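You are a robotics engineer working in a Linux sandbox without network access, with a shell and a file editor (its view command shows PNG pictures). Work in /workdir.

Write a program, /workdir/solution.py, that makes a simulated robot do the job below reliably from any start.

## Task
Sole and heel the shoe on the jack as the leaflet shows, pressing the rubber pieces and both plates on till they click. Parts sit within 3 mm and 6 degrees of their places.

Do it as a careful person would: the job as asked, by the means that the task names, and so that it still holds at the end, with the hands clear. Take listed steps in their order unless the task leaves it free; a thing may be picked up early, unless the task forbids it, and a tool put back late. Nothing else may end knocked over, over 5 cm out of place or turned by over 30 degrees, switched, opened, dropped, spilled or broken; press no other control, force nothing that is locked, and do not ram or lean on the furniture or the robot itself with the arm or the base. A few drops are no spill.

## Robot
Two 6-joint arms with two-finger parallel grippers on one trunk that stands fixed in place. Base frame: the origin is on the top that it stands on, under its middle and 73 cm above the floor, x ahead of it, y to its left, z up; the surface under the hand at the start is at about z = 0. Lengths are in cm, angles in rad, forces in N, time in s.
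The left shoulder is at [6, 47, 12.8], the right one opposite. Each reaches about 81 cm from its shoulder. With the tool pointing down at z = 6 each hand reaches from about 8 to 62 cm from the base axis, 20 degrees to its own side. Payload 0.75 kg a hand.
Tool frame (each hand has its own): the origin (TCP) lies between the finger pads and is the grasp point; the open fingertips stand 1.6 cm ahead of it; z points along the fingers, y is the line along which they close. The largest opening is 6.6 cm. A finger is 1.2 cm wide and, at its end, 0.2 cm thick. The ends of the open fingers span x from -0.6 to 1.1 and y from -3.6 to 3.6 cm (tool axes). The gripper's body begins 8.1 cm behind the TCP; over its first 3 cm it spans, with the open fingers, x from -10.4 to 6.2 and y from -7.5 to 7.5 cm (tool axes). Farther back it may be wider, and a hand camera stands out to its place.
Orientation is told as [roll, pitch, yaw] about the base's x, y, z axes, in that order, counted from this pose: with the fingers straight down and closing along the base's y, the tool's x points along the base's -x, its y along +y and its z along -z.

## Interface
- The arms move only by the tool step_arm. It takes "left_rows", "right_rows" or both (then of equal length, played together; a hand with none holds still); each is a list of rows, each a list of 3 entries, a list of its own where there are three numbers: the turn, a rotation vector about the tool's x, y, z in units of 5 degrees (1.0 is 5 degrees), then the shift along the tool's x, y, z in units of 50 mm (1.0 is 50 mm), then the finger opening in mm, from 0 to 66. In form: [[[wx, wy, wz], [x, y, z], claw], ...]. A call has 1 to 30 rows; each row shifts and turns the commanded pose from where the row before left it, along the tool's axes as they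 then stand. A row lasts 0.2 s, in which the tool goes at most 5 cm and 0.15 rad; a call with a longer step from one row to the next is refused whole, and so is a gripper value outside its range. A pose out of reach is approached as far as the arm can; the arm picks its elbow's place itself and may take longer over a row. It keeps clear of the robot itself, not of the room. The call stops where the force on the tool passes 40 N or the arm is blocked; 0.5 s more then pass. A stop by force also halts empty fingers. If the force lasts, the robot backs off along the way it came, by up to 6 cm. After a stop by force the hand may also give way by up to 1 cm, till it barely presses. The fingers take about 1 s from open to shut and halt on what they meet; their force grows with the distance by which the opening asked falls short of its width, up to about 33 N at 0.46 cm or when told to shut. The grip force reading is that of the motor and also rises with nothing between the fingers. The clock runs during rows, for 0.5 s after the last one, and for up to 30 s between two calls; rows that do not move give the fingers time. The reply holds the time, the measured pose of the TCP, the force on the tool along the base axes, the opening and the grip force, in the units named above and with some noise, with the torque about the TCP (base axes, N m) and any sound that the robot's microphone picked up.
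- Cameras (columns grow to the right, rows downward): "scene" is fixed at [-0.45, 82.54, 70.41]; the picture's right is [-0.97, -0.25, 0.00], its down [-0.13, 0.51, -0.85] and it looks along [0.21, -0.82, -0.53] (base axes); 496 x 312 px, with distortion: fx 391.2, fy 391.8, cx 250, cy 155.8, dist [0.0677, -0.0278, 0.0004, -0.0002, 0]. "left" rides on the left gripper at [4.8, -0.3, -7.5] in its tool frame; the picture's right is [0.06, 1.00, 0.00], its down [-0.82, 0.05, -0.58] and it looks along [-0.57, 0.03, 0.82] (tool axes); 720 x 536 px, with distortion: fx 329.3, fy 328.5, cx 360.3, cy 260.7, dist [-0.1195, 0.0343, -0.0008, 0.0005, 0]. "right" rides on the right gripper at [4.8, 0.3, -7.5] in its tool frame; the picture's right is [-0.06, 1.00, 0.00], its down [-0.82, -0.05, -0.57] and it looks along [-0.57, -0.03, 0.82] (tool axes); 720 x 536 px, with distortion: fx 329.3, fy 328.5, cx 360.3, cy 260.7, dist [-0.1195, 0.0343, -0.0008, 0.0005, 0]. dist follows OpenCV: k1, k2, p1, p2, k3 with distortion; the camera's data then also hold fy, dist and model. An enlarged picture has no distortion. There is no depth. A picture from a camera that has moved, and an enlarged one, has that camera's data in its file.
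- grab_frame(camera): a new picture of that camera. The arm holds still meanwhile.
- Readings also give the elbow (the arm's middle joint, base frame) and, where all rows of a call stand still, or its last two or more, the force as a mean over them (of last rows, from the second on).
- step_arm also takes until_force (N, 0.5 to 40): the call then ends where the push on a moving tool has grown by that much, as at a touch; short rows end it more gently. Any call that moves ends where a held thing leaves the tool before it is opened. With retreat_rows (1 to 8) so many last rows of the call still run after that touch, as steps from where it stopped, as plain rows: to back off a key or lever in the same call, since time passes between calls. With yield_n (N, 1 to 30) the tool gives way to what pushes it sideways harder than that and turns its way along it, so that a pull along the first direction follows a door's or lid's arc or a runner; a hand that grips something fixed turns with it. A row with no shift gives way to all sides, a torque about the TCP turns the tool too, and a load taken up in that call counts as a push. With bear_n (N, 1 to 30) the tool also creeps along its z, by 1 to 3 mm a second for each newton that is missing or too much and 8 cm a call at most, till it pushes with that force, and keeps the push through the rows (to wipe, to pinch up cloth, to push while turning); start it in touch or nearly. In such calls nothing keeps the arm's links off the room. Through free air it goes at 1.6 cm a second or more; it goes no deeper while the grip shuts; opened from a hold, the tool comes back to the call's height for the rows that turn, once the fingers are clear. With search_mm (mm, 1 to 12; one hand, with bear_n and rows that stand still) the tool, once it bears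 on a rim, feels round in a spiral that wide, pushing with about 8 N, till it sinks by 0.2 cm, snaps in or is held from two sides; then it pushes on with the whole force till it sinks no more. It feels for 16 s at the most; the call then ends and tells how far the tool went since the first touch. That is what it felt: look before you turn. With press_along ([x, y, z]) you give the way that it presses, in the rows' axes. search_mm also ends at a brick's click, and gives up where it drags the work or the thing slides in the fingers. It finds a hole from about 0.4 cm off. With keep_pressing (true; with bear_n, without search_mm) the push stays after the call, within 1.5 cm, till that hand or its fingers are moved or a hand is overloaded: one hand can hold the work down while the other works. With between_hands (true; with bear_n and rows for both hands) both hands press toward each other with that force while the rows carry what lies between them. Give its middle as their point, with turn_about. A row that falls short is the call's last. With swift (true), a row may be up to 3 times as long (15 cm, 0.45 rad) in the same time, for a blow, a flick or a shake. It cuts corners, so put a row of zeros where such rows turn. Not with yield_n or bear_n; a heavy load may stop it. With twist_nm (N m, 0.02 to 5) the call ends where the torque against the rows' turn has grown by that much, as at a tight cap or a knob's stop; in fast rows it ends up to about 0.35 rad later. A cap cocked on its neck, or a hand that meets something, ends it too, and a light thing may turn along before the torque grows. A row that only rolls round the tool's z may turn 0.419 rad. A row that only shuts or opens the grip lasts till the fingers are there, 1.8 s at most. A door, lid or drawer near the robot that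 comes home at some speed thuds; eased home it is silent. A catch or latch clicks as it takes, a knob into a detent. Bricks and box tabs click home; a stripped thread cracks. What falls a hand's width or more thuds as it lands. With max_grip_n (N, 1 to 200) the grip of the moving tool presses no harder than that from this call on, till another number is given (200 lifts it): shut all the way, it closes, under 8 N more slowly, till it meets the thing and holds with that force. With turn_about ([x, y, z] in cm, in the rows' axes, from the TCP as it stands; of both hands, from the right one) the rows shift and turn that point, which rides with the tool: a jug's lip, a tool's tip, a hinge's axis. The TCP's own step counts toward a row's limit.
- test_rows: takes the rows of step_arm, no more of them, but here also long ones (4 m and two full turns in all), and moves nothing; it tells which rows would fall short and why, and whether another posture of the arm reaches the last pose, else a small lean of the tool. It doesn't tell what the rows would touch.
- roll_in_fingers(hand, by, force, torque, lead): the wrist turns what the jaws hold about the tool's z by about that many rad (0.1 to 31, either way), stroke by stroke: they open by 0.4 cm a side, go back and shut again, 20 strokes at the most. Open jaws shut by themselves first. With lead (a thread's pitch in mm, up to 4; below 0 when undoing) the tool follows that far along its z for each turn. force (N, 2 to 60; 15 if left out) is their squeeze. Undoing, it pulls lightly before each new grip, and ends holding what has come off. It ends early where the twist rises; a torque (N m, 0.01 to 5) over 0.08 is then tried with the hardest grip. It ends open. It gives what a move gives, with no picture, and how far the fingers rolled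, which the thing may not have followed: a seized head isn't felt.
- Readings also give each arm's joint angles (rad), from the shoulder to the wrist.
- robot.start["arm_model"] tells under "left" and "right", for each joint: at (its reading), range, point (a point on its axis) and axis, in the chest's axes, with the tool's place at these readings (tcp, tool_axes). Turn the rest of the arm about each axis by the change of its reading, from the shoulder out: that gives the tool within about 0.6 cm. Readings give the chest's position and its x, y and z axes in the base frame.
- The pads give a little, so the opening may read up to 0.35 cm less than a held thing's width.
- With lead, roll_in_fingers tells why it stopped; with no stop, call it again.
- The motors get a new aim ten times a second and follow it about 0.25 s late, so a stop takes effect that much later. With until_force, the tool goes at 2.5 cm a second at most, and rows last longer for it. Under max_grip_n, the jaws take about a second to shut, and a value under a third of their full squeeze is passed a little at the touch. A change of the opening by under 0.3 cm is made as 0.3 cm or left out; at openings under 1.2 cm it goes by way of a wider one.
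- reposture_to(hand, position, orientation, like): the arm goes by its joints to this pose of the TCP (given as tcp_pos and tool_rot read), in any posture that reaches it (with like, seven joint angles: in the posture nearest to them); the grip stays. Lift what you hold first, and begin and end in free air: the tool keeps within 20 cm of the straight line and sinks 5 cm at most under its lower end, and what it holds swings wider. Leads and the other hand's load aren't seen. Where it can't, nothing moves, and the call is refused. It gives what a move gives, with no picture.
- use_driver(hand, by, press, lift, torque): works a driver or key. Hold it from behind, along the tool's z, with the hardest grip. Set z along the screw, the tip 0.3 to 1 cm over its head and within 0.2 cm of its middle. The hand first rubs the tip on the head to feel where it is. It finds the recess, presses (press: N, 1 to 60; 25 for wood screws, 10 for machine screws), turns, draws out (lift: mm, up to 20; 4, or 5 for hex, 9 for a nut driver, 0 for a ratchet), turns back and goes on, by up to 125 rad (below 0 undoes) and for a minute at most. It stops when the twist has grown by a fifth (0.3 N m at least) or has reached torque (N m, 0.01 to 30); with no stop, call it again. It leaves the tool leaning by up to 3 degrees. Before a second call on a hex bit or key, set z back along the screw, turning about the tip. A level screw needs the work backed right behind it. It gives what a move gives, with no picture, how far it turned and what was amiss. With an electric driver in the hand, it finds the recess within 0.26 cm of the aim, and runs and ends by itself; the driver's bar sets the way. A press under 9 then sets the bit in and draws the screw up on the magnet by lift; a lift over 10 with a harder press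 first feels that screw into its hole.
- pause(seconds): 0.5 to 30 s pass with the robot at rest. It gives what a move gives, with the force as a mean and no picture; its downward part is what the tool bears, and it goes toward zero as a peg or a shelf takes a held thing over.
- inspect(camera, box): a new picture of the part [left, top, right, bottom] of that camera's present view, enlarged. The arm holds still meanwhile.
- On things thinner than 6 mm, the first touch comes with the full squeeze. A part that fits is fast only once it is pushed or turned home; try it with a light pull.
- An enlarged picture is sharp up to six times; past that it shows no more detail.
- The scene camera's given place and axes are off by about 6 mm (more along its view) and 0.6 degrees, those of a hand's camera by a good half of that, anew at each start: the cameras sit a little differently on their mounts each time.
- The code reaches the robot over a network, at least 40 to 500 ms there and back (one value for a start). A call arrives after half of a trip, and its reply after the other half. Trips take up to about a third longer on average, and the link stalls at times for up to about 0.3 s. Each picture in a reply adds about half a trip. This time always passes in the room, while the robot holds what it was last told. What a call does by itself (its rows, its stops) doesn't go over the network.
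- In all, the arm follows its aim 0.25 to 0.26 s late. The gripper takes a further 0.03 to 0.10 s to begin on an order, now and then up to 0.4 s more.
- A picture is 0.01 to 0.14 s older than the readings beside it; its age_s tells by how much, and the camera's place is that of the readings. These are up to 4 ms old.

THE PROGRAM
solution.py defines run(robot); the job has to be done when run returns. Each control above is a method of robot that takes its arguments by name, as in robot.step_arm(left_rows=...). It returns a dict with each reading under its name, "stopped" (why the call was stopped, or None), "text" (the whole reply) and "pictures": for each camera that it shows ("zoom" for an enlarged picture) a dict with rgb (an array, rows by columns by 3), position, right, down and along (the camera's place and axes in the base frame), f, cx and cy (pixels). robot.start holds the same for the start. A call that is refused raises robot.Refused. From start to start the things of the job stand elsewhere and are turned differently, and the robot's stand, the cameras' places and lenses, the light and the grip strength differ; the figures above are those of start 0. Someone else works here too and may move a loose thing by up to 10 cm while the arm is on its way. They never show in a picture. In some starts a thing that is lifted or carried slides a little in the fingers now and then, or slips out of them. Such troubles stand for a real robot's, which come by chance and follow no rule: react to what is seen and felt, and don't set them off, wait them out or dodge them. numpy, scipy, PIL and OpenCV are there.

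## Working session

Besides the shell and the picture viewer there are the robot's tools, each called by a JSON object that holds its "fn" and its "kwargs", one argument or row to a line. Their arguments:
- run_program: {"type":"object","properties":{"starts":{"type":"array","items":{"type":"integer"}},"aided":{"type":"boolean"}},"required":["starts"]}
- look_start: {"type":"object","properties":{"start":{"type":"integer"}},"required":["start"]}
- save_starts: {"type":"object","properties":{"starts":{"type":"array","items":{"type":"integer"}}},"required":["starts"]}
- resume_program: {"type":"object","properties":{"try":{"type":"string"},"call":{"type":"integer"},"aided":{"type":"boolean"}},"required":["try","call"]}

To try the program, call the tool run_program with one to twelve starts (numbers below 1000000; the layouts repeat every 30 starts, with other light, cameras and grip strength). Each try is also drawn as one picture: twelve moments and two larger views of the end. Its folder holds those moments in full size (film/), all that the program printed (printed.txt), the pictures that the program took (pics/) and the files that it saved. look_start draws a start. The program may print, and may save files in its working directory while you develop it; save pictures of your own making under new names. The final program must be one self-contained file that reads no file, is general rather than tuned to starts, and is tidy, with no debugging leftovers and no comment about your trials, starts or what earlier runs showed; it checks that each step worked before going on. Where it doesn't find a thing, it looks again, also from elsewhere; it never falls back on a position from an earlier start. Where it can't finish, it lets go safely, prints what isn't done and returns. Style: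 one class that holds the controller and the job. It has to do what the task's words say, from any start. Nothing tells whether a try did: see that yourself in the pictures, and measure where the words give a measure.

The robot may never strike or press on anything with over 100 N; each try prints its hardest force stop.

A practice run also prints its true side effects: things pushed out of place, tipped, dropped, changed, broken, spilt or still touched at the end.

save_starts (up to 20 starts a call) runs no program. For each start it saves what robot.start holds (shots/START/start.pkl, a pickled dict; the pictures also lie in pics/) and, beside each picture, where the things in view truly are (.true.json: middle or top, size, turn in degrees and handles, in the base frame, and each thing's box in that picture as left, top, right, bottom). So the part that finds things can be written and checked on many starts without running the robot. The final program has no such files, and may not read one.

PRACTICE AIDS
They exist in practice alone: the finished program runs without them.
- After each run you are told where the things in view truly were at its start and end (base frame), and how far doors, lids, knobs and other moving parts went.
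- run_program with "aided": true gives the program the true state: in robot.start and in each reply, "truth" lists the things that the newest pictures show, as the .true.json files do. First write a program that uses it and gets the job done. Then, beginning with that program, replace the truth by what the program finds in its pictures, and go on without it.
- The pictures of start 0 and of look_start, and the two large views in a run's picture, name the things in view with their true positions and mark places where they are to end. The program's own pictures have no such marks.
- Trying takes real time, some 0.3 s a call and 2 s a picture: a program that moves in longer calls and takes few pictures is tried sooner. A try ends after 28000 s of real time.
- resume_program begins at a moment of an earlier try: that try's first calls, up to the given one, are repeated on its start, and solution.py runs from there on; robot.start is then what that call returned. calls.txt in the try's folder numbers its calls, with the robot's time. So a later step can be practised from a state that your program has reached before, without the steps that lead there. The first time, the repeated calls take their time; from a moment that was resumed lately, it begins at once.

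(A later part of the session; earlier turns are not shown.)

```bash
cd /workdir; cat src/a_base.py src/b_shapes.py
```

```text
"""Sole and heel the shoe on the jack, in the order of the leaflet.

Every thing is found by fitting its known outline to the edges in the hand cameras' pictures.
The shoe also serves as the target on which both arms calibrate their own joints. Lengths are
in cm, angles in rad, and poses are 4 x 4 matrices. A twist is a small motion: a turn about
a pivot, then a shift, both along the base axes.
"""
import itertools
from types import SimpleNamespace as Record

import cv2
import numpy as np
from numpy.linalg import inv, norm
from scipy.ndimage import gaussian_filter1d
from scipy.optimize import lsq_linear
from scipy.spatial.transform import Rotation

# ---------------------------------------------------------------------------- rigid motions


def shift(x=0.0, y=0.0, z=0.0):
    pose = np.eye(4)
    pose[:3, 3] = x, y, z
    return pose


def turn(x=0.0, y=0.0, z=0.0):
    pose = np.eye(4)
    pose[:3, :3] = cv2.Rodrigues(np.array([x, y, z], float))[0]
    return pose


def turn_of(pose):
    return Rotation.from_matrix(pose[:3, :3]).as_rotvec()


def carry(pose, points):
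    return np.asarray(points, float) @ pose[:3, :3].T + pose[:3, 3]


def twisted(pose, twist, pivot):
    return shift(*(pivot + twist[3:])) @ turn(*twist[:3]) @ shift(*-pivot) @ pose


def twist_between(start, end, pivot):
    motion = end @ inv(start)
    return np.r_[turn_of(motion), carry(motion, pivot) - pivot]


def unit(vectors):
    return vectors / (norm(vectors, axis=-1, keepdims=True) + 1e-12)


# ---------------------------------------------------------------------------- the arms
# The "tool" frame has the TCP's axes and lies midway between the ends of the fingers.

DOWN = np.diag([-1.0, 1.0, -1.0, 1.0])
TIPS = shift(0.23, 0.0, 1.6)
ELBOW_OFFSET, UPPER_ARM, FOREARM, HAND = 5.955, 30.0, 30.0, 19.97
LOWEST = np.array([-1.9, -1.5, 0.5, -2.9, 0.2, -2.95])
HIGHEST = np.array([1.9, 1.15, 2.85, 2.9, 2.1, 2.95])
OPEN = 6.6


def shoulder(side):
    return np.array([6.0, -47.0 * side, 12.8])


def links(side, q):
    """Frames of the upper arm, the forearm and the TCP; side is +1 right, -1 left."""
    upper = shift(*shoulder(side)) @ turn(z=side * q[0]) @ turn(y=q[1])
    fore = upper @ shift(ELBOW_OFFSET, 0, UPPER_ARM) @ turn(y=q[2])
    wrist = fore @ shift(z=FOREARM) @ turn(z=side * q[3]) @ turn(y=q[4]) @ turn(z=side * q[5])
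    return upper, fore, wrist @ shift(z=HAND)


def forward(side, q):
    return links(side, q)[2]


def inverse(side, tcp):
    """Joint angles for a TCP pose, elbow up; a pose that is too far gives an elbow out of range."""
    wrist = tcp[:3, 3] - HAND * tcp[:3, 2] - shoulder(side)
    upper = np.hypot(ELBOW_OFFSET, UPPER_ARM)
    crook = np.arctan2(ELBOW_OFFSET, UPPER_ARM)
    bend = np.arccos(np.clip((wrist @ wrist - upper**2 - FOREARM**2) / (2 * upper * FOREARM), -1, 0.97))
    waist = np.arctan2(wrist[1], wrist[0])
    lean = np.arctan2(norm(wrist[:2]), wrist[2]) - crook
    lean -= np.arctan2(FOREARM * np.sin(bend), upper + FOREARM * np.cos(bend))
    rest = (turn(z=waist) @ turn(y=lean + bend + crook)).T @ tcp
    return np.array([side * waist, lean, bend + crook, side * np.arctan2(rest[1, 2], rest[0, 2]),
                     np.arccos(np.clip(rest[2, 2], -1, 1)), side * np.arctan2(rest[2, 1], -rest[2, 0])])


def in_range(q, margin=0.0):
    return bool(np.all(q > LOWEST + margin) and np.all(q < HIGHEST - margin))


def lead(side, q, sense):
    """How far each joint's command must run ahead to overcome weight and friction."""
    reach = norm(forward(side, q)[:2, 3] - shoulder(side)[:2])
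    rising = np.array([0.0025, -0.003, 0.0, 0.002, 0.0045, 0.003])
    falling = np.array([0.0025, 0.007 + 0.00066 * reach, 0.011, 0.002, 0.0045, 0.003])
    return np.where(sense > 0, rising, -falling)


def tcp_of(reply, name):
    pose = shift(*reply[name + "_tcp_pos"])
    pose[:3, :3] = Rotation.from_euler("xyz", reply[name + "_tool_rot"]).as_matrix()
    return pose @ DOWN


def camera_of(picture):
    pose = shift(*picture["position"])
    axes = np.c_[picture["right"], picture["down"], picture["along"]]
    pose[:3, :3] = Rotation.from_matrix(axes).as_matrix()
    return pose


def both_fingers(points, opening):
    """Points given for one finger, with y counted outward from its pad, on both fingers."""
    points = np.asarray(points, float) + [0, opening / 2, 0]
    return np.vstack([points, points * [1, -1, 1]])


FINGER_EDGES = [((0.5, 0, 0), (-0.5, 0, 0), 8), ((-0.5, 0, 0), (-2.156, 0.46, -4.6), 30),
                ((0.5, 0.165, 0), (1.013, 1.325, -2.6), 30)]
FINGER_HULL = [(0.5, 0, 0), (-0.5, 0, 0), (0.5, 0.17, 0), (-2.8, 0.5, -6), (1.02, 1.35, -2.6),
               (1.7, 2.2, -4.5), (2.8, 2.2, -6.5), (2.6, 0.5, -6.5), (-2.2, 0.2, -8), (2.0, 2.2, -8)]
FINGER_POINTS = [(x * (0.5 + 0.35 * d), y * (0.2 + 0.42 * d) + 0.08 * d * (1 - y), -d)
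                 for d in (0, 0.8, 1.8, 3.2, 5) for x in (-1, 1) for y in (0, 1)]
BODY_BALLS = np.array([(0, y, -10.8, 2.4) for y in (-5.7, -2, 2, 5.7)]
                      + [(-9.4, y, -13.4, 2.3) for y in (-0.8, 0.8)]
                      + [(-5.5, 0, -14.5, 1.8), (5, 0, -9.8, 1.3), (0, 0, -15, 3.2), (0, 0, -21, 3.6)])
ARM_BALLS = [np.array([(0, 0, z) for z in (18, 24, 30)]),
             np.array([(0, 0, z) for z in (0, 6, 12, 18, 24)])]
ARM_RADIUS = 3.6


def block(pose, low, high):
    """An obstacle: the box between two corners that are given in the frame of pose."""
    low, high = np.array(low, float), np.array(high, float)
    return inv(pose @ shift(*(low + high) / 2)), (high - low) / 2


def gaps(blocks, points):
    """Distance of each point from the nearest block, negative inside."""
    frames = np.array([frame for frame, _ in blocks])
    halves = np.array([half for _, half in blocks])
    local = points @ frames[:, :3, :3].transpose(0, 2, 1) + frames[:, None, :3, 3]
    beyond = np.abs(local) - halves[:, None]
    return (norm(np.maximum(beyond, 0), axis=2) + np.minimum(beyond.max(axis=2), 0)).min(axis=0)


# ---------------------------------------------------------------------------- the shoe and its parts
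# Shoe frame: origin under the middle of the shoe at the height of the heel seat, x to the toe.

SEAT_HEIGHT = 13.35
STATIONS = -12.5 * np.cos(np.arange(25) * np.pi / 24)
INNER_SIDE = [-0.4, -0.92, -1.6, -2.21, -2.71, -3.03, -3.095, -3.055, -2.905, -2.65, -2.46, -2.66, -3.085,
              -3.62, -4.18, -4.48, -4.51, -4.465, -4.3, -3.89, -3.33, -2.7, -2.05, -1.41, -0.97]
OUTER_SIDE = [0.41, 0.915, 1.595, 2.205, 2.695, 3.01, 3.075, 3.04, 2.99, 3.01, 3.115, 3.42, 3.755,
              4.1, 4.42, 4.51, 4.33, 4.1, 3.735, 3.14, 2.42, 1.66, 0.93, 0.24, -0.21]
HEEL_PINS = [(-9.997, -0.004), (-7.367, -0.004)]
TOE_PINS = [(10.618, 0.754), (10.618, -1.631)]
PAD_HOLES = [(3.54, -0.04), (7.73, -0.04)]
BRASS_HOLES = [(-10.946, 1.295), (-10.946, -1.303)]
PIN_RADIUS, HEEL_PIN_TOP, TOE_PIN_TOP = 0.19, 2.95, 2.65


def rise(x):
    """Height of the bare shoe over its heel seat."""
    return np.interp(x, [-5.24, -3.975, 0.25, 1.52], [0.0, 0.185, 1.62, 1.805])


def sole_outline(end=12.5):
    x = np.r_[STATIONS[STATIONS < end], end]
    return np.vstack([np.c_[x, np.interp(x, STATIONS, INNER_SIDE)],
                      np.c_[x, np.interp(x, STATIONS, OUTER_SIDE)][::-1]])


def rounded(middle, half_length, half_width, corner, steps=1):
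    """A rectangle whose corners are cut off in so many steps along a circle."""
    points = []
    for quarter, sign in enumerate(((1, 1), (-1, 1), (-1, -1), (1, -1))):
        angle = (quarter + np.linspace(0, 1, steps + 1)) * np.pi / 2
        centre = np.multiply(sign, (half_length - corner, half_width - corner))
        points.append(centre + corner * np.c_[np.cos(angle), np.sin(angle)])
    return np.vstack(points) + middle


def holes(places, radius=0.25):
    return [rounded(place, radius, radius, radius, 3) for place in places]


def sample(polygon, height, spacing):
    """Points along a polygon that lies on a surface, and the directions of its sides there."""
    points, along = [], []
    for start, end in zip(polygon, np.roll(polygon, -1, axis=0)):
        length = norm(end - start)
        count = int(np.ceil(length / spacing - 1e-6))
        points += [start + (end - start) * (k + 0.5) / count for k in range(count)]
        along += [unit(end - start)] * count
    points, along = np.array(points), np.array(along)
    slope = (height(points[:, 0] + 0.01 * along[:, 0]) - height(points[:, 0])) / 0.01
    return np.c_[points, height(points[:, 0])], unit(np.c_[along, slope])


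def slab(name, outline, thick, level=0.0, bent=False, marks=(), spacing=0.2, **more):
    """A flat part, drawn counterclockwise in the shoe frame where it belongs.

    Its own frame lies in the middle of its underside; marks are holes or hollows in its faces.
    """
    outline = np.array(outline, float)
    middle = (outline.min(axis=0) + outline.max(axis=0)) / 2
    base = rise(middle[0]) if bent else 0.0

    def height(x):
        return rise(x + middle[0]) - base if bent else np.zeros_like(x)

    outline = outline - middle
    rim, along = sample(outline, height, spacing)
    out = unit(np.c_[along[:, 1], -along[:, 0], np.zeros(len(rim))])
    slope = (height(rim[:, 0] + 0.01) - height(rim[:, 0])) / 0.01
    sector = np.round(np.arctan2(out[:, 1], out[:, 0]) / (np.pi / 2)).astype(int) % 4
    lines = [sample(np.array(mark) - middle, height, spacing) for mark in marks]
    inner = np.vstack([rim[:: len(rim) // 12, :2] * [k, k - 0.15] for k in (0.4, 0.75)])
    return Record(name=name, outline=outline, thick=thick, height=height, rim=rim, along=along, out=out,
                  up=unit(np.c_[-slope, 0 * slope, 1 + 0 * slope]),
                  weight=len(rim) / 4 / np.bincount(sector)[sector],
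                  marks=np.vstack([np.zeros((0, 3))] + [points for points, _ in lines]),
                  marks_along=np.vstack([np.zeros((0, 3))] + [way for _, way in lines]),
                  inner=np.c_[inner, height(inner[:, 0]) + thick], size=norm(rim, axis=1).max(),
                  seat=shift(*middle, level + base), **{"pins": [], "colour": None, **more})


SHOE = slab("shoe", sole_outline(), 0.0, bent=True, spacing=0.3,
            marks=[rounded((5.88, -0.062), 2.965, 2.467, 1.193), rounded((-1.863, 0.38), 4.49, 0.77, 0.0)])
SHOE.pins = [carry(inv(SHOE.seat), [(x, y, rise(x)), (x, y, top)])
             for places, top in ((HEEL_PINS, HEEL_PIN_TOP), (TOE_PINS, TOE_PIN_TOP)) for x, y in places]
SHANK = slab("steel shank", rounded((-1.863, 0.38), 4.4, 0.7, 0.29), 0.3, -0.3, bent=True, spacing=0.12)
CORK = slab("cork filler", rounded((5.88, -0.062), 2.89, 2.39, 1.17), 0.4, 1.405)
OUTSOLE = slab("outsole", sole_outline(), 0.5, 0.0, bent=True, spacing=0.3,
               marks=holes(HEEL_PINS + TOE_PINS + PAD_HOLES))
LIFTS = [slab(f"{kind} lift", sole_outline(-5.38), 0.5, 0.5 * (k + 1), marks=holes(HEEL_PINS))
         for k, kind in enumerate(("brown", "tan", "brown", "tan"))]
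RUBBER = slab("rubber heel piece", sole_outline(-5.38), 0.6, 2.5, marks=holes(HEEL_PINS + BRASS_HOLES))
BRASS = slab("brass heel plate", [(-12.3, 0.87), (-12.3, -0.87), (-11.95, -1.45), (-11.45, -1.95), (-10.9, -2.32),
                                  (-10.25, -2.6), (-9.65, -2.735), (-9.65, 2.735), (-10.25, 2.6), (-10.9, 2.32),
                                  (-11.45, 1.95), (-11.95, 1.45)], 0.4, 3.1, spacing=0.15)
PAD = slab("rubber grip pad", rounded((5.635, -0.04), 3.29, 2.68, 1.4, 4), 0.4, 2.305)
TOE = slab("steel toe plate", [(9.63, -3.69), (10.45, -3.22), (11.1, -2.75), (11.95, -1.85), (12.33, -1.22),
                               (12.33, 0.0), (11.95, 0.72), (11.1, 1.8), (10.45, 2.41), (9.63, 3.0)], 0.4, 2.305,
           marks=holes(TOE_PINS), spacing=0.15)
```

```bash
cd /workdir; cat src/c_vision.py
```

```text
# ---------------------------------------------------------------------------- seeing


def project(view, points):
    local = carry(inv(view.pose), points)
    return view.centre + view.f * local[:, :2] / np.maximum(local[:, 2:], 0.5)


def pixels_at(image, places):
    places = np.clip(places, -1e4, 1e4).astype(np.float32).reshape(len(places), -1, 2)
    return cv2.remap(image, places, None, cv2.INTER_LINEAR, borderMode=cv2.BORDER_REPLICATE)


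def in_sight(view, points):
    return pixels_at(view.hidden, project(view, points))[:, 0] == 0


def hide(view, polygon, margin):
    """Mark what lies behind a polygon of pixels, so that no edge is taken from there."""
    polygon = np.clip(polygon, -1e4, 1e4).astype(np.int32)
    cv2.fillPoly(view.hidden, [polygon], 255)
    cv2.polylines(view.hidden, [polygon], True, 255, 2 * int(margin))


def hide_part(view, part, pose):
    for z in (0.0, part.thick):
        hide(view, project(view, carry(pose, part.rim + [0, 0, z])), 5)


def edges(part, eye, f):
    """The edges that a camera at eye (part frame) can tell apart: points, directions, weights."""
    if part.rim is None:
        return part.marks, part.marks_along, np.ones(len(part.marks))
    sight = eye - part.rim
    distance = norm(sight, axis=1)
    side = (sight * part.out).sum(axis=1) / distance
    over = (sight * part.up).sum(axis=1) > part.thick / 2
    near = part.rim + np.outer(over, [0, 0, part.thick])
    far = part.rim + np.outer(~over, [0, 0, part.thick])
    apart = side * part.thick * f / distance
    crease, behind = (apart < 0.7) | (apart > 4), apart >= 0.7
    face = [0, 0, part.thick * (over.mean() > 0.5)]
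    points = [near[crease], far[behind], part.marks + face]
    along = [part.along[crease], part.along[behind], part.marks_along]
    weight = [(part.weight * np.where(behind, 0.3, 1.0))[crease], part.weight[behind], np.ones(len(part.marks))]
    for foot, top in part.pins:
        ball = top - [0, 0, PIN_RADIUS]
        ray = unit(ball - eye)
        across = unit(np.cross(ray, top - foot))
        beyond = np.cross(across, ray)
        angle = np.linspace(0, np.pi, 9)[:, None]
        points.append(ball + PIN_RADIUS * (np.cos(angle) * across + np.sin(angle) * beyond))
        along.append(np.cos(angle) * beyond - np.sin(angle) * across)
        heights = np.arange(0.1, (ball - foot)[2] - 0.1, 0.15)
        for sign in (-1, 1):
            points.append(ball + sign * PIN_RADIUS * across - np.outer(heights, [0, 0, 1]))
            along.append(np.tile([0, 0, 1.0], (len(heights), 1)))
        weight.append(np.ones(9 + 2 * len(heights)))
    return np.vstack(points), np.vstack(along), np.concatenate(weight)


def nearest_edges(view, points, along, reach):
    """For each model point, the image edge across it: normal, distance in pixels, strength."""
    place = project(view, points)
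    way = unit(project(view, points + 0.01 * along) - place)
    normal = np.c_[way[:, 1], -way[:, 0]]
    steps = np.arange(-reach - 2, reach + 2.01, 0.5)
    lines = place[:, None] + steps[:, None] * normal[:, None]
    strips = [pixels_at(view.image, lines + k * way[:, None]) for k in (-1.5, 0.0, 1.5)]
    slope = 2 * norm(gaussian_filter1d(sum(strips) / 3, 1.2, axis=1, order=1), axis=2)
    drift = norm(gaussian_filter1d(strips[2] - strips[0], 1.2, axis=1), axis=2) / 3
    peak = (slope > np.roll(slope, 1, axis=1)) & (slope >= np.roll(slope, -1, axis=1))
    peak &= (slope > view.faint) & (slope > 1.5 * drift) & (np.abs(steps) <= reach)
    peak &= pixels_at(view.hidden, lines) == 0
    merit = peak * np.sqrt(slope) * np.exp(-0.5 * (steps / (0.6 * reach)) ** 2)
    best, each = merit.argmax(axis=1).clip(1, len(steps) - 2), np.arange(len(points))
    before, at, after = (slope[each, best + k] for k in (-1, 0, 1))
    distance = steps[best] + 0.25 * (before - after) / np.minimum(before - 2 * at + after, -1e-6)
    found = merit.max(axis=1) > 0
    return normal, np.where(found, distance, 0.0), np.where(found, at, 0.0)


def fit(view, part, guess, spread, reach):
    """Pull a part's edges onto those of the picture.

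    spread is how far off the guess may be (a twist), reach how far away in cm edges are sought.
    The result tells the pose, how well the picture fixes it, the share of the edges in sight
    and the share of those that the picture bears out.
    """
    pose, prior = guess, np.diag(1 / np.square(spread))
    scale = view.f / max(norm(guess[:3, 3] - view.pose[:3, 3]), 5.0)
    finest = max(2.0, 0.04 * scale)
    widest = np.clip(reach * scale, finest, 30.0)
    for width in np.r_[widest, np.geomspace(widest, finest, 7), finest]:
        points, along, weight = edges(part, carry(inv(pose), view.pose[:3, 3]), view.f)
        points, along = carry(pose, points), along @ pose[:3, :3].T
        visible = in_sight(view, points)
        normal, distance, strength = nearest_edges(view, points, along, width)
        local = carry(inv(view.pose), points)
        depth = np.maximum(local[:, 2:], 0.5)
        pull = np.c_[normal, -(normal * local[:, :2] / depth).sum(axis=1)] * view.f / depth @ view.pose[:3, :3].T
        rows = np.c_[np.cross(points - pose[:3, 3], pull), pull]
        trust = visible * weight * np.minimum(strength / (3 * view.faint), 1) / (1 + (distance / (0.3 * width)) ** 2)
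        trust /= (0.5 * width) ** 2
        information = rows.T @ (rows * trust[:, None])
        drawn = twist_between(pose, guess, pose[:3, 3])
        step = np.linalg.solve(information + prior, rows.T @ (trust * distance) + prior @ drawn)
        pose = twisted(pose, step, pose[:3, 3])
    borne = (strength > 0) * np.exp(-np.square(distance / (0.5 * finest)))
    seen = (weight * visible).sum()
    return Record(pose=pose, information=information, seen=seen / weight.sum(),
                  support=(weight * visible * borne).sum() / max(seen, 1.0))


def direction_maps(image, blur, faint):
    """Twelve maps of how strongly the picture has an edge whose normal points each way."""
    gx, gy = (cv2.Sobel(image, -1, *order) / 8 for order in ((1, 0), (0, 1)))
    cos2, sin2 = (gx * gx - gy * gy).sum(axis=2), 2 * (gx * gy).sum(axis=2)
    power = np.hypot(cos2, sin2) + 1e-9
    gain = np.minimum(np.sqrt(power) / faint, 1) / power
    cos2, sin2 = (cv2.GaussianBlur(channel * gain, (0, 0), blur) for channel in (cos2, sin2))
    return [cos2 * float(np.cos(2 * a)) + sin2 * float(np.sin(2 * a)) for a in np.arange(12) * np.pi / 12]


def best_shifts(maps, places, kinds, weights, size):
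    """Score of a template at each of size (columns, rows) shifts; places count from the maps' corner."""
    total = np.zeros(size[::-1], np.float32)
    for (x, y), kind, weight in zip(np.round(places).astype(int), kinds, weights):
        cv2.scaleAdd(maps[kind][y:y + size[1], x:x + size[0]], float(weight), total, total)
    return total


def sweep(view, part, plane, half, yaws, count):
    """The likeliest poses of a part that lies like plane, up to half = (x, y) from it, at these yaws."""
    scale = np.clip(25 / part.size, 2.5, 7.0)
    border = int(part.size * scale) + 3
    size = np.round(2 * np.array(half) * scale).astype(int) + 1
    corner = -np.array(half) - border / scale
    sheet = plane @ shift(*corner, part.thick) @ np.diag([1 / scale, 1 / scale, 1, 1])
    local = (inv(view.pose) @ sheet)[:3, [0, 1, 3]]
    warp = np.array([[view.f, 0, view.centre[0]], [0, view.f, view.centre[1]], [0, 0, 1]]) @ local
    shape, flags = tuple(int(n) for n in size + 2 * border), cv2.INTER_LINEAR | cv2.WARP_INVERSE_MAP
    finer = view.f / norm(view.pose[:3, 3] - plane[:3, 3]) / scale
    image = cv2.warpPerspective(cv2.GaussianBlur(view.image, (0, 0), 0.5 * finer), warp, shape, flags=flags)
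    blind = cv2.warpPerspective(view.hidden, warp, shape, flags=flags, borderValue=255) > 0
    blind |= np.add.outer(local[2, 1] * np.arange(shape[1]), local[2, 0] * np.arange(shape[0])) + local[2, 2] < 1
    blind = cv2.dilate(blind.astype(np.uint8), np.ones((3, 3))) > 0
    maps = direction_maps(image, 1.0, 2.5 * view.faint) + [likeness(view, part, image)]
    maps = [np.where(blind, 0.2, layer).astype(np.float32) for layer in maps]

    picks = np.searchsorted(np.cumsum(part.weight), (np.arange(48) + 0.5) / 48 * part.weight.sum())
    hollow = part.marks[:: max(1, len(part.marks) // 24)] if part.thick == 0 else part.marks[:0]
    points = np.vstack([part.rim[picks], hollow])
    along = np.vstack([part.along[picks], part.marks_along[:: max(1, len(part.marks) // 24)][:len(hollow)]])
    weights = np.r_[np.full(len(points), 1 / len(points)), np.full(len(part.inner), 0.6 / len(part.inner))]
    found = []
    for yaw in yaws:
        kinds = np.round((np.arctan2(along[:, 1], along[:, 0]) + yaw) * 12 / np.pi + 6).astype(int) % 12
        places = carry(turn(z=yaw), np.vstack([points, part.inner]))[:, :2] * scale + border
        score = best_shifts(maps, places, np.r_[kinds, [12] * len(part.inner)], weights, size)
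        for _ in range(count):
            _, value, _, place = cv2.minMaxLoc(score)
            found.append((value, np.array(place) / scale - half, yaw))
            cv2.circle(score, place, int(1.5 * scale), -1.0, -1)
    kept = []
    for value, place, yaw in sorted(found, key=lambda entry: -entry[0]):
        if all(norm(place - other) > 1.5 or np.cos(yaw - way) < 0.85 for other, way in kept):
            kept.append((place, yaw))
            if len(kept) == count:
                break
    return [plane @ shift(*place) @ turn(z=yaw) for place, yaw in kept]


def likeness(view, part, colours):
    return np.ones(colours.shape[:-1], np.float32)


def finger_model(opening):
    points = np.vstack([np.linspace(start, end, count + 2)[1:-1] for start, end, count in FINGER_EDGES])
    along = np.vstack([np.tile(unit(np.subtract(end, start)), (count, 1)) for start, end, count in FINGER_EDGES])
    return Record(rim=None, marks=both_fingers(points, opening), marks_along=both_fingers(along, 0.0))


def find_fingers(view, tool, opening):
    """Where the fingers are in a picture, as a fit of the tool frame."""
    model = finger_model(opening)
    points, along = model.marks, model.marks_along
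    place = project(view, carry(tool, points))
    way = project(view, carry(tool, points + 0.01 * along)) - place
    kinds = np.round(np.arctan2(way[:, 1], way[:, 0]) * 12 / np.pi + 6).astype(int) % 12
    span = int(0.14 * view.f)
    maps = [np.pad(layer, 400) for layer in direction_maps(view.image, 2.0, 6 * view.faint)]
    score = best_shifts(maps, place + 400 - span, kinds, np.ones(len(kinds)), np.array([2 * span + 1] * 2))
    aside = (np.array(cv2.minMaxLoc(score)[3]) - span) / view.f * 9.5
    guess = shift(*view.pose[:3, :2] @ aside) @ tool
    fits = [fit(view, model, shift(*ahead * view.pose[:3, 2]) @ guess, [0.008] * 3 + [0.4] * 3, 0.3)
            for ahead in (0.0, -0.5, 0.5)]
    return max(fits, key=lambda result: result.support)
```

```bash
cd /workdir; cat src/d_control.py src/x_collect.py
```

```text
# ---------------------------------------------------------------------------- the robot at work

ERROR_SPREAD = np.r_[[0.035] * 6, [0.005] * 3, [0.08] * 3, [0.1] * 3]
LOCAL_SPREAD = np.r_[[0.003] * 3, [0.07] * 3]


class Halt(Exception):
    """A move or a step could not be made."""


class Cobbler:
    def __init__(self, robot):
        self.robot = robot
        self.arms = [self.new_arm("left", -1), self.new_arm("right", 1)]
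        self.left, self.right = self.arms
        self.shoe = shift(25, 0, SEAT_HEIGHT)
        self.reference, self.reference_seat = SHOE, SHOE.seat
        self.sightings = []
        self.furniture = {"shoe": [block(np.eye(4), (15, -22, 0), (35, 25, 17))]}
        self.lying = []
        self.sounds = ""
        self.note(robot.start)

    def new_arm(self, name, side):
        start = self.robot.start
        given = inv(tcp_of(start, name)) @ camera_of(start["pictures"][name])
        return Record(name=name, side=side, lens=start["pictures"][name], given=given, mount=inv(TIPS) @ given,
                      errors=np.zeros(15), local=[], aim=None, sense=np.ones(6), opening=OPEN, held=None,
                      table=None)

    # ------------------------------------------------------------------------ where the arms are

    def note(self, reply):
        for arm in self.arms:
            arm.q = np.delete(reply[arm.name + "_joint angles"], 2)
            arm.read = tcp_of(reply, arm.name)
            arm.gap = reply[arm.name + "_opening"]
            arm.force = np.array(reply[arm.name + "_wrist_force"])
        self.sounds += reply["text"]
        return reply

    @staticmethod
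    def corrected(side, q, errors, read=None):
        """The tool's pose with the errors of joints, hand and foot put right."""
        tcp = forward(side, q + errors[:6])
        if read is not None:
            tcp = tcp @ inv(forward(side, q)) @ read
        return shift(*errors[12:]) @ tcp @ TIPS @ shift(*errors[9:12]) @ turn(*errors[6:9])

    @staticmethod
    def kinship(q, other):
        return np.exp(-norm((q - other) * [2.0, 1.5, 1.0, 1.0, 1.0, 0.7]))

    def tool(self, arm, read=None):
        pose = self.corrected(arm.side, arm.q, arm.errors, arm.read if read is None else read)
        rest = sum((self.kinship(arm.q, q) * twist for q, twist in arm.local), np.zeros(6))
        return twisted(pose, rest, self.shoe[:3, 3])

    def joints_for(self, arm, tool):
        errors = arm.errors
        tcp = shift(*-errors[12:]) @ tool @ inv(TIPS @ shift(*errors[9:12]) @ turn(*errors[6:9]))
        return inverse(arm.side, tcp) - errors[:6]

    def calibrate(self):
        """Find the arms' errors and the shoe's place from all sightings of the shoe.

        What the errors leave unexplained is kept as a correction near each sighting's posture.
        """
        def misses(values):
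            shoe = shift(*values[30:33]) @ turn(z=values[33])
            errors = dict(zip((-1, 1), values[:30].reshape(2, 15)))
            return np.concatenate([
                twist_between(self.corrected(s.arm.side, s.q, errors[s.arm.side], s.read) @ s.shoe, shoe, shoe[:3, 3])
                for s in self.sightings])

        near = [[(a.arm is b.arm) * self.kinship(a.q, b.q) for a in self.sightings] for b in self.sightings]
        noise = np.kron(near, np.diag(LOCAL_SPREAD**2))
        for k, sighting in enumerate(self.sightings):
            noise[6 * k:6 * k + 6, 6 * k:6 * k + 6] += sighting.doubt
        trust = inv(noise)
        values = np.r_[self.left.errors, self.right.errors, self.shoe[:3, 3], turn_of(self.shoe)[2]]
        usual = np.r_[np.zeros(30), values[30:32], SEAT_HEIGHT, values[33]]
        prior = np.diag(1 / np.r_[ERROR_SPREAD, ERROR_SPREAD, 10, 10, 0.15, 1] ** 2)
        for _ in range(2 if len(self.sightings) < 8 else 1):
            miss = misses(values)
            rows = np.array([(misses(values + 1e-3 * step) - miss) / 1e-3 for step in np.eye(34)]).T
            values += np.linalg.solve(rows.T @ trust @ rows + prior, prior @ (usual - values) - rows.T @ trust @ miss)
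        self.shoe = shift(*values[30:33]) @ turn(z=values[33])
        rests = (trust @ misses(values)).reshape(-1, 6) * LOCAL_SPREAD**2
        for arm, errors in zip(self.arms, values[:30].reshape(2, 15)):
            arm.errors = errors
            arm.local = [(s.q, rest) for s, rest in zip(self.sightings, rests) if s.arm is arm]

    # ------------------------------------------------------------------------ keeping clear

    def blocks(self, arm, without=()):
        """Everything that this arm must keep off."""
        other = self.left if arm is self.right else self.right
        upper, fore, tcp = links(other.side, other.q + other.errors[:6])
        world = np.eye(4)
        found = [block(world, (-60, -120, -50), (120, 120, self.shoe[2, 3] - SEAT_HEIGHT)),
                 block(world, (-20, -5.5, 0), (5.5, 5.5, 80)),
                 block(upper, (-4, -5, 0), (7, 5, 33)), block(fore, (-4, -5, 0), (4, 5, 33)),
                 block(tcp, (-12, -8, -23), (7, 8, 2))]
        for side in (-1, 1):
            foot = shift(*shoulder(side)[:2])
            found += [block(foot, (-20, -9.5, 0), (9.5, 9.5, 2)), block(foot, (-6, -6, 0), (6, 6, 16))]
        for name, more in self.furniture.items():
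            if name not in without:
                found += more
        for thing in self.lying:
            if thing.part.name not in without or thing.done:
                found += thing.blocks
        return found

    def clearance(self, arm, q, blocks, opening=None, held=None, fingers=True):
        """The least distance between the arm, with what it holds, and these blocks or itself."""
        upper, fore, _ = links(arm.side, q + arm.errors[:6])
        tool = self.corrected(arm.side, q, arm.errors)
        points = [BODY_BALLS[:, :3]]
        if fingers:
            points.append(both_fingers(FINGER_POINTS, arm.gap if opening is None else opening))
        if held is not None:
            points.append(carry(held.pose, held.part.rim[::6]))
        points = carry(tool, np.vstack(points))
        room = gaps(blocks + [block(upper, (-2.5, -3.5, 0), (2.5, 3.5, 30))], points)
        room[:len(BODY_BALLS)] -= BODY_BALLS[:, 3]
        limbs = gaps(blocks, np.vstack([carry(upper, ARM_BALLS[0]), carry(fore, ARM_BALLS[1])])) - ARM_RADIUS
        return min(room.min(), limbs.min())

    def route(self, arm, goal):
        """A short way to these joint angles, over raised points where need be."""
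        blocks = self.blocks(arm)
        ends = [(q, self.corrected(arm.side, q, arm.errors)) for q in (arm.q, goal)]
        rooms = [self.clearance(arm, q, blocks, held=arm.held) for q, _ in ends]

        def raised(q, tool, height):
            inward = unit((shoulder(arm.side) - tool[:3, 3]) * [1, 1, 0]) * (norm(tool[:3, 3] - shoulder(arm.side)) > 45)
            via = self.joints_for(arm, shift(*0.3 * max(height - 4, 0) * inward + [0, 0, height]) @ tool)
            via[[3, 5]] = np.where(np.abs(via - q) > 2, q, via)[[3, 5]]
            return [np.clip(via, LOWEST, HIGHEST)] if height else []

        def length(way):
            return sum(norm((b - a) * [40, 40, 25, 15, 20, 15]) for a, b in zip(way, way[1:]))

        def shortfall(way, limit):
            worst = 0.0
            for a, b in zip(way, way[1:]):
                for q in np.linspace(a, b, int(length([a, b]) / 2.5) + 2)[1:]:
                    place = self.corrected(arm.side, q, arm.errors)[:3, 3]
                    need = min([2.5] + [room - 0.3 + 0.25 * norm(place - tool[:3, 3])
                                        for room, (_, tool) in zip(rooms, ends)])
                    worst = max(worst, need - self.clearance(arm, q, blocks, held=arm.held))
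                    if worst >= limit:
                        return worst
            return worst

        heights = (0, 3, 7, 13, 20, 27)
        ways = [[arm.q] + raised(*ends[0], a) + raised(*ends[1], b) + [goal] for a in heights for b in heights]
        middle = (arm.q + goal) / 2
        ways += [way[:len(way) // 2] + [np.r_[middle[0], -0.45, 1.45, 0, 1.7, middle[5]]] + way[len(way) // 2:]
                 for way in ways if len(way) % 2 == 0]
        best, least = None, 1.5
        for way in sorted(ways, key=length):
            missing = shortfall(way, least)
            if missing < least:
                best, least = way, missing
            if least == 0:
                break
        if best is None:
            raise Halt(f"the {arm.name} arm has no free way")
        return best[1:]

    # ------------------------------------------------------------------------ moving

    def send(self, arm, rows, **options):
        """Play rows of (step, opening); after a stop the commanded pose is the measured one."""
        rows = [[(turn_of(step) / np.radians(5)).tolist(), (step[:3, 3] / 5).tolist(), float(10 * opening)]
                for step, opening in rows]
        for first in range(0, len(rows), 30):
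            reply = self.note(self.robot.step_arm(**{arm.name + "_rows": rows[first:first + 30]}, **options))
            if reply["stopped"]:
                arm.aim = None
                return False
        return True

    def follow(self, arm, path, pace=4.0, trimmed=False, rest=0):
        """Go through joint angles, with each joint commanded as far ahead as its friction needs.

        trimmed keeps the present lead of the command, so that small moves carry on from where the arm is.
        """
        known = arm.aim is not None
        q, aim, rows = arm.q, arm.aim if known else arm.q, []
        trim = np.clip(aim - q - lead(arm.side, q, arm.sense), -0.02, 0.02) if trimmed and known else 0.0
        for goal in path:
            arm.sense = np.where(np.abs(goal - q) > 0.0008, np.sign(goal - q), arm.sense)
            q, start, aim = goal, aim, goal + lead(arm.side, goal, arm.sense) + trim
            for count in itertools.count(max(1, int(np.abs(aim - start).max() / 0.3))):
                poses = [forward(arm.side, between) for between in np.linspace(start, aim, count + 1)]
                steps = [inv(a) @ b for a, b in zip(poses, poses[1:])]
                if all(norm(step[:3, 3]) <= pace and norm(turn_of(step)) <= 0.14 for step in steps):
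                    break
            rows += [(step, arm.opening) for step in steps]
        arm.aim = aim if known else None
        return self.send(arm, rows + [(np.eye(4), arm.opening)] * rest)

    def take_command(self, arm):
        """Give the arm a known command where it stands, in free air."""
        aim = arm.q + lead(arm.side, arm.q, arm.sense)
        tcp = forward(arm.side, aim)
        try:
            self.note(self.robot.reposture_to(
                hand=arm.name, position=tcp[:3, 3].tolist(), like=np.insert(aim, 2, 0.0).tolist(),
                orientation=Rotation.from_matrix((tcp @ DOWN)[:3, :3]).as_euler("xyz").tolist()))
            arm.aim = aim
        except self.robot.Refused:
            arm.aim = None

    def travel(self, arm, goal):
        if arm.aim is None:
            self.take_command(arm)
        if not self.follow(arm, self.route(arm, goal), rest=1):
            raise Halt(f"the {arm.name} arm was stopped on its way")

    def park(self, arm):
        rest = np.r_[0.0, -0.45, 1.6, 0.0, 1.85, arm.q[5]]
        if np.abs(rest - arm.q).max() > 0.15:
            self.travel(arm, rest)

    def glide(self, arm, goal, pace=1.0, trimmed=True):
        """Move the tool along a straight line."""
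        start = self.tool(arm)
        way = twist_between(start, goal, start[:3, 3])
        offset = arm.q - self.joints_for(arm, start)
        count = int(norm(way[3:]) / 1.5 + norm(way[:3]) / 0.15) + 1
        path = [self.joints_for(arm, twisted(start, way * (k + 1) / count, start[:3, 3])) + offset for k in range(count)]
        if np.abs(np.diff([arm.q] + path, axis=0)).max() > 0.8:
            raise Halt(f"the {arm.name} wrist is at its limit")
        return self.follow(arm, path, max(pace, 1.0), trimmed)

    def settle(self, arm, goal, pivot, tolerance, tries=8):
        """Correct the tool in small steps until its miss about pivot is within tolerance (a twist)."""
        for attempt in range(tries + 1):
            miss = twist_between(self.tool(arm), goal, pivot) / tolerance
            if np.abs(miss).max() < 1 or attempt == tries:
                return np.abs(miss).max()
            here = self.corrected(arm.side, arm.q, arm.errors)
            rows = np.array([twist_between(here, self.corrected(arm.side, arm.q + 1e-3 * step, arm.errors), pivot)
                             for step in np.eye(6)]).T * 1e3 / np.array(tolerance)[:, None]
            rows, wanted = np.vstack([rows, np.diag([90, 90, 40, 25, 25, 15])]), np.r_[miss, np.zeros(6)]
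            for kept in ([1, 2], [1], []):
                # The shoulder and the elbow have much play, so they are reversed only where nothing else helps.
                onward = np.isin(np.arange(6), kept) * arm.sense
                step = lsq_linear(rows, wanted, (np.where(onward > 0, 0, -1), np.where(onward < 0, 0, 1))).x
                if np.abs(miss - rows[:6] @ step).max() < 0.8:
                    break
            if not self.follow(arm, [arm.q + step], trimmed=True):
                raise Halt(f"the {arm.name} hand met something")

    def grip(self, arm, opening, **options):
        arm.opening = float(np.clip(opening, 0, OPEN))
        self.send(arm, [(np.eye(4), arm.opening)], **options)

    # ------------------------------------------------------------------------ looking

    def photo(self, arm, around=None, bare=False):
        """A picture by the hand's camera, enlarged to some points if they are given."""
        height, width = arm.lens["rgb"].shape[:2]
        box = [0, 0, width, height]
        if around is not None:
            local = carry(inv(self.tool(arm) @ arm.mount), around)
            ray = np.clip(local[:, :2] / np.maximum(local[:, 2:], 0.5), -1.3, 1.3)
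            square = np.square(ray).sum(axis=1, keepdims=True)
            ray *= 1 + arm.lens["dist"][0] * square + arm.lens["dist"][1] * square**2
            place = np.clip(ray * arm.lens["f"] + [arm.lens["cx"], arm.lens["cy"]], 0, box[2:])
            half = np.array(box[2:]) / 2 * np.clip(((np.ptp(place, axis=0) + 40) / box[2:]).max(), 0.25, 1.0)
            middle = np.clip((place.min(axis=0) + place.max(axis=0)) / 2, half, box[2:] - half)
            box = [int(round(value)) for value in np.r_[middle - half, middle + half]]
        picture = self.robot.inspect(camera=arm.name, box=box)["pictures"]["zoom"]
        read = camera_of(picture) @ inv(arm.given)
        tool = self.tool(arm, read)
        view = Record(arm=arm, q=arm.q, read=read, tool=tool, pose=tool @ arm.mount, f=picture["f"],
                      centre=np.array([picture["cx"], picture["cy"]]), faint=2.0,
                      image=cv2.GaussianBlur(picture["rgb"].astype(np.float32), (0, 0), 0.7),
                      hidden=np.zeros(picture["rgb"].shape[:2], np.uint8))
        if not bare:
            self.hide_fingers(view)
        return view

    @staticmethod
    def hide_fingers(view):
        for hull in both_fingers(FINGER_HULL, view.arm.gap).reshape(2, -1, 3):
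            corners = project(view, carry(view.tool, hull)).astype(np.float32)
            hide(view, cv2.convexHull(corners)[:, 0], 3 + view.f / 120)
        height, width = view.hidden.shape
        cv2.rectangle(view.hidden, (0, 0), (width - 1, height - 1), 255, 8)

    def vantage(self, arm, target, distance, headings=None, slant=0.0):
        """Joint angles from which the camera sees a point, nearly from above and without much travel."""
        blocks = self.blocks(arm)
        ray = arm.mount[:3, :3] @ unit(np.array([0, -0.35, 1]))
        options = []
        for yaw in np.arange(12) * np.pi / 6 if headings is None else headings:
            for pitch, roll in itertools.product(np.arange(-0.75, 0.8, 0.25), (0, -0.3, 0.3, -0.6, 0.6)):
                tool = turn(z=yaw) @ turn(y=pitch) @ turn(x=roll) @ DOWN
                sight = tool[:3, :3] @ ray
                tool[:3, 3] = target - distance * sight - tool[:3, :3] @ arm.mount[:3, 3]
                q = self.joints_for(arm, tool)
                if in_range(q, 0.05):
                    options.append((3 * (np.arccos(-sight[2]) - slant) ** 2 + 0.08 * norm(q - arm.q), q, sight))
        for _, q, sight in sorted(options, key=lambda option: option[0]):
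            line = target - np.outer(np.arange(4, distance, 1.5), sight)
            if self.clearance(arm, q, blocks) > 2.0 and gaps(blocks, line).min() > 0.8:
                return q
        return None

    def mount_camera(self, arm):
        """Measure how the camera sits on the hand, by the fingers in its picture."""
        view = self.photo(arm, bare=True)
        fingers = find_fingers(view, view.tool, arm.gap)
        if fingers.support > 0.6:
            arm.mount = inv(fingers.pose) @ view.pose
            view.pose = view.tool @ arm.mount
        self.hide_fingers(view)
        return view, fingers.support > 0.6

    def sight_shoe(self, view, result):
        """Add a fit of the shoe to the sightings, and move the view with the new calibration."""
        shoe = result.pose @ inv(self.reference_seat)
        lever = np.eye(6)
        lever[3:, :3] = np.cross(np.eye(3), shoe[:3, 3] - result.pose[:3, 3]).T
        doubt = inv(result.information / 10 + np.diag([100, 100, 100, 0.1, 0.1, 0.1]))
        self.sightings.append(Record(arm=view.arm, q=view.q, read=view.read, shoe=inv(view.tool) @ shoe,
                                     doubt=lever @ doubt @ lever.T + np.diag(np.square(LOCAL_SPREAD / 5))))
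        if len(self.sightings) == 1:
            self.shoe = shift(*shoe[:2, 3], SEAT_HEIGHT) @ turn(z=np.arctan2(shoe[1, 0], shoe[0, 0]))
        self.calibrate()
        view.tool = self.tool(view.arm, view.read)
        view.pose = view.tool @ view.arm.mount

    def seek_shoe(self, view, half, yaws):
        """Search a picture for the bare shoe while the arm's errors are still unknown."""
        guesses = [pose for height in (0, -1.5, 1.5)
                   for pose in sweep(view, SHOE, shift(z=height) @ self.shoe @ SHOE.seat, half, yaws, 2)]
        spread = [0.06] * 3 + [2.0] * 3
        fits = [fit(view, SHOE, guess, spread, 1.2) for guess in guesses]
        best = fit(view, SHOE, max(fits, key=lambda result: result.support * result.seen).pose, spread, 0.5)
        if best.support < 0.6 or best.seen < 0.4:
            return False
        self.sight_shoe(view, best)
        return True

    def find_shoe(self):
        for arm in self.arms:
            self.grip(arm, OPEN)
            self.park(arm)
        for arm, y in ((self.right, 0), (self.left, 6), (self.right, -10), (self.left, 15)):
            q = self.vantage(arm, np.array([25.0, y, 17.5]), 28, (0, np.pi), 0.2)
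            if q is not None:
                self.travel(arm, q)
                view, _ = self.mount_camera(arm)
                self.shoe = shift(25, y, SEAT_HEIGHT)
                if self.seek_shoe(view, (14, 18), np.arange(0, 2 * np.pi, np.pi / 40)):
                    return
                self.park(arm)
        raise Halt("the shoe was not found")

    def learn_arms(self):
        """Let each arm look at the shoe from all round."""
        for arm in self.arms[::-1]:
            self.park(self.left if arm is self.right else self.right)
            mounted, before = False, len(self.sightings)
            for k in (0, 1, 2, 3, 0.5, 2.5):
                if k % 1 and len(self.sightings) >= before + 3:
                    break
                self.furniture["shoe"] = self.shoe_blocks()
                target = carry(self.shoe, (-5 * np.cos(k * np.pi / 2), 0, 1.5))
                heading = turn_of(self.shoe)[2] + k * np.pi / 2
                q = self.vantage(arm, target, 21, (heading - 0.2, heading, heading + 0.2))
                if q is None:
                    continue
                self.travel(arm, q)
                view, mounted = (self.photo(arm), True) if mounted else self.mount_camera(arm)
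                if mounted:
                    self.seek_shoe(view, (4, 4), np.arange(-0.16, 0.17, 0.04))
            if len(self.sightings) < before + 2:
                raise Halt(f"the {arm.name} hand could not see the shoe")
        self.furniture["shoe"] = self.shoe_blocks()

    def shoe_blocks(self):
        found = [block(self.shoe, (-12.6, -4.7, -SEAT_HEIGHT), (12.6, 4.7, 1.5 - SEAT_HEIGHT))]
        for start, end in zip(np.arange(-12.5, 12, 2.5), np.arange(-10, 13, 2.5)):
            across = np.linspace(start, end, 4)
            low, high = np.interp(across, STATIONS, INNER_SIDE).min(), np.interp(across, STATIONS, OUTER_SIDE).max()
            found.append(block(self.shoe, (start, low, -SEAT_HEIGHT), (end, high, rise(end))))
        for pins, top in ((HEEL_PINS, HEEL_PIN_TOP), (TOE_PINS, TOE_PIN_TOP)):
            found.append(block(self.shoe, (*np.min(pins, axis=0) - PIN_RADIUS, 0), (*np.max(pins, axis=0) + PIN_RADIUS, top)))
        return found


import sys; sys.path.insert(0,'/workdir')
import hook
def run(robot):
    c=hook.wrap(Cobbler)(robot)
    c.furniture['leaflet']=[block(np.eye(4),(47,-60,0),(75,12,27))]
    try:
        c.find_shoe(); c.learn_arms()
        for a in c.arms: c.say(a.name,np.degrees(a.errors[:9]),a.errors[9:],(a.mount[:3,3]-(inv(TIPS)@a.given)[:3,3]))
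        for arm,T in ((c.left,[(18,18),(40,16),(42,42),(22,46)]),(c.right,[(25,-20),(25,-42)])):
            c.park(c.left if arm is c.right else c.right)
            for t in T:
                q=c.vantage(arm,np.array([*t,1.]),34,(0,np.pi))
                if q is None: c.say('no vantage',t);continue
                c.travel(arm,q);v=c.photo(arm);c.views[-1]['tag']='survey';c.say('survey',t,v.n,v.f,v.tool[:3,3],(arm.q-q)*1000)
    finally: c.save()
```

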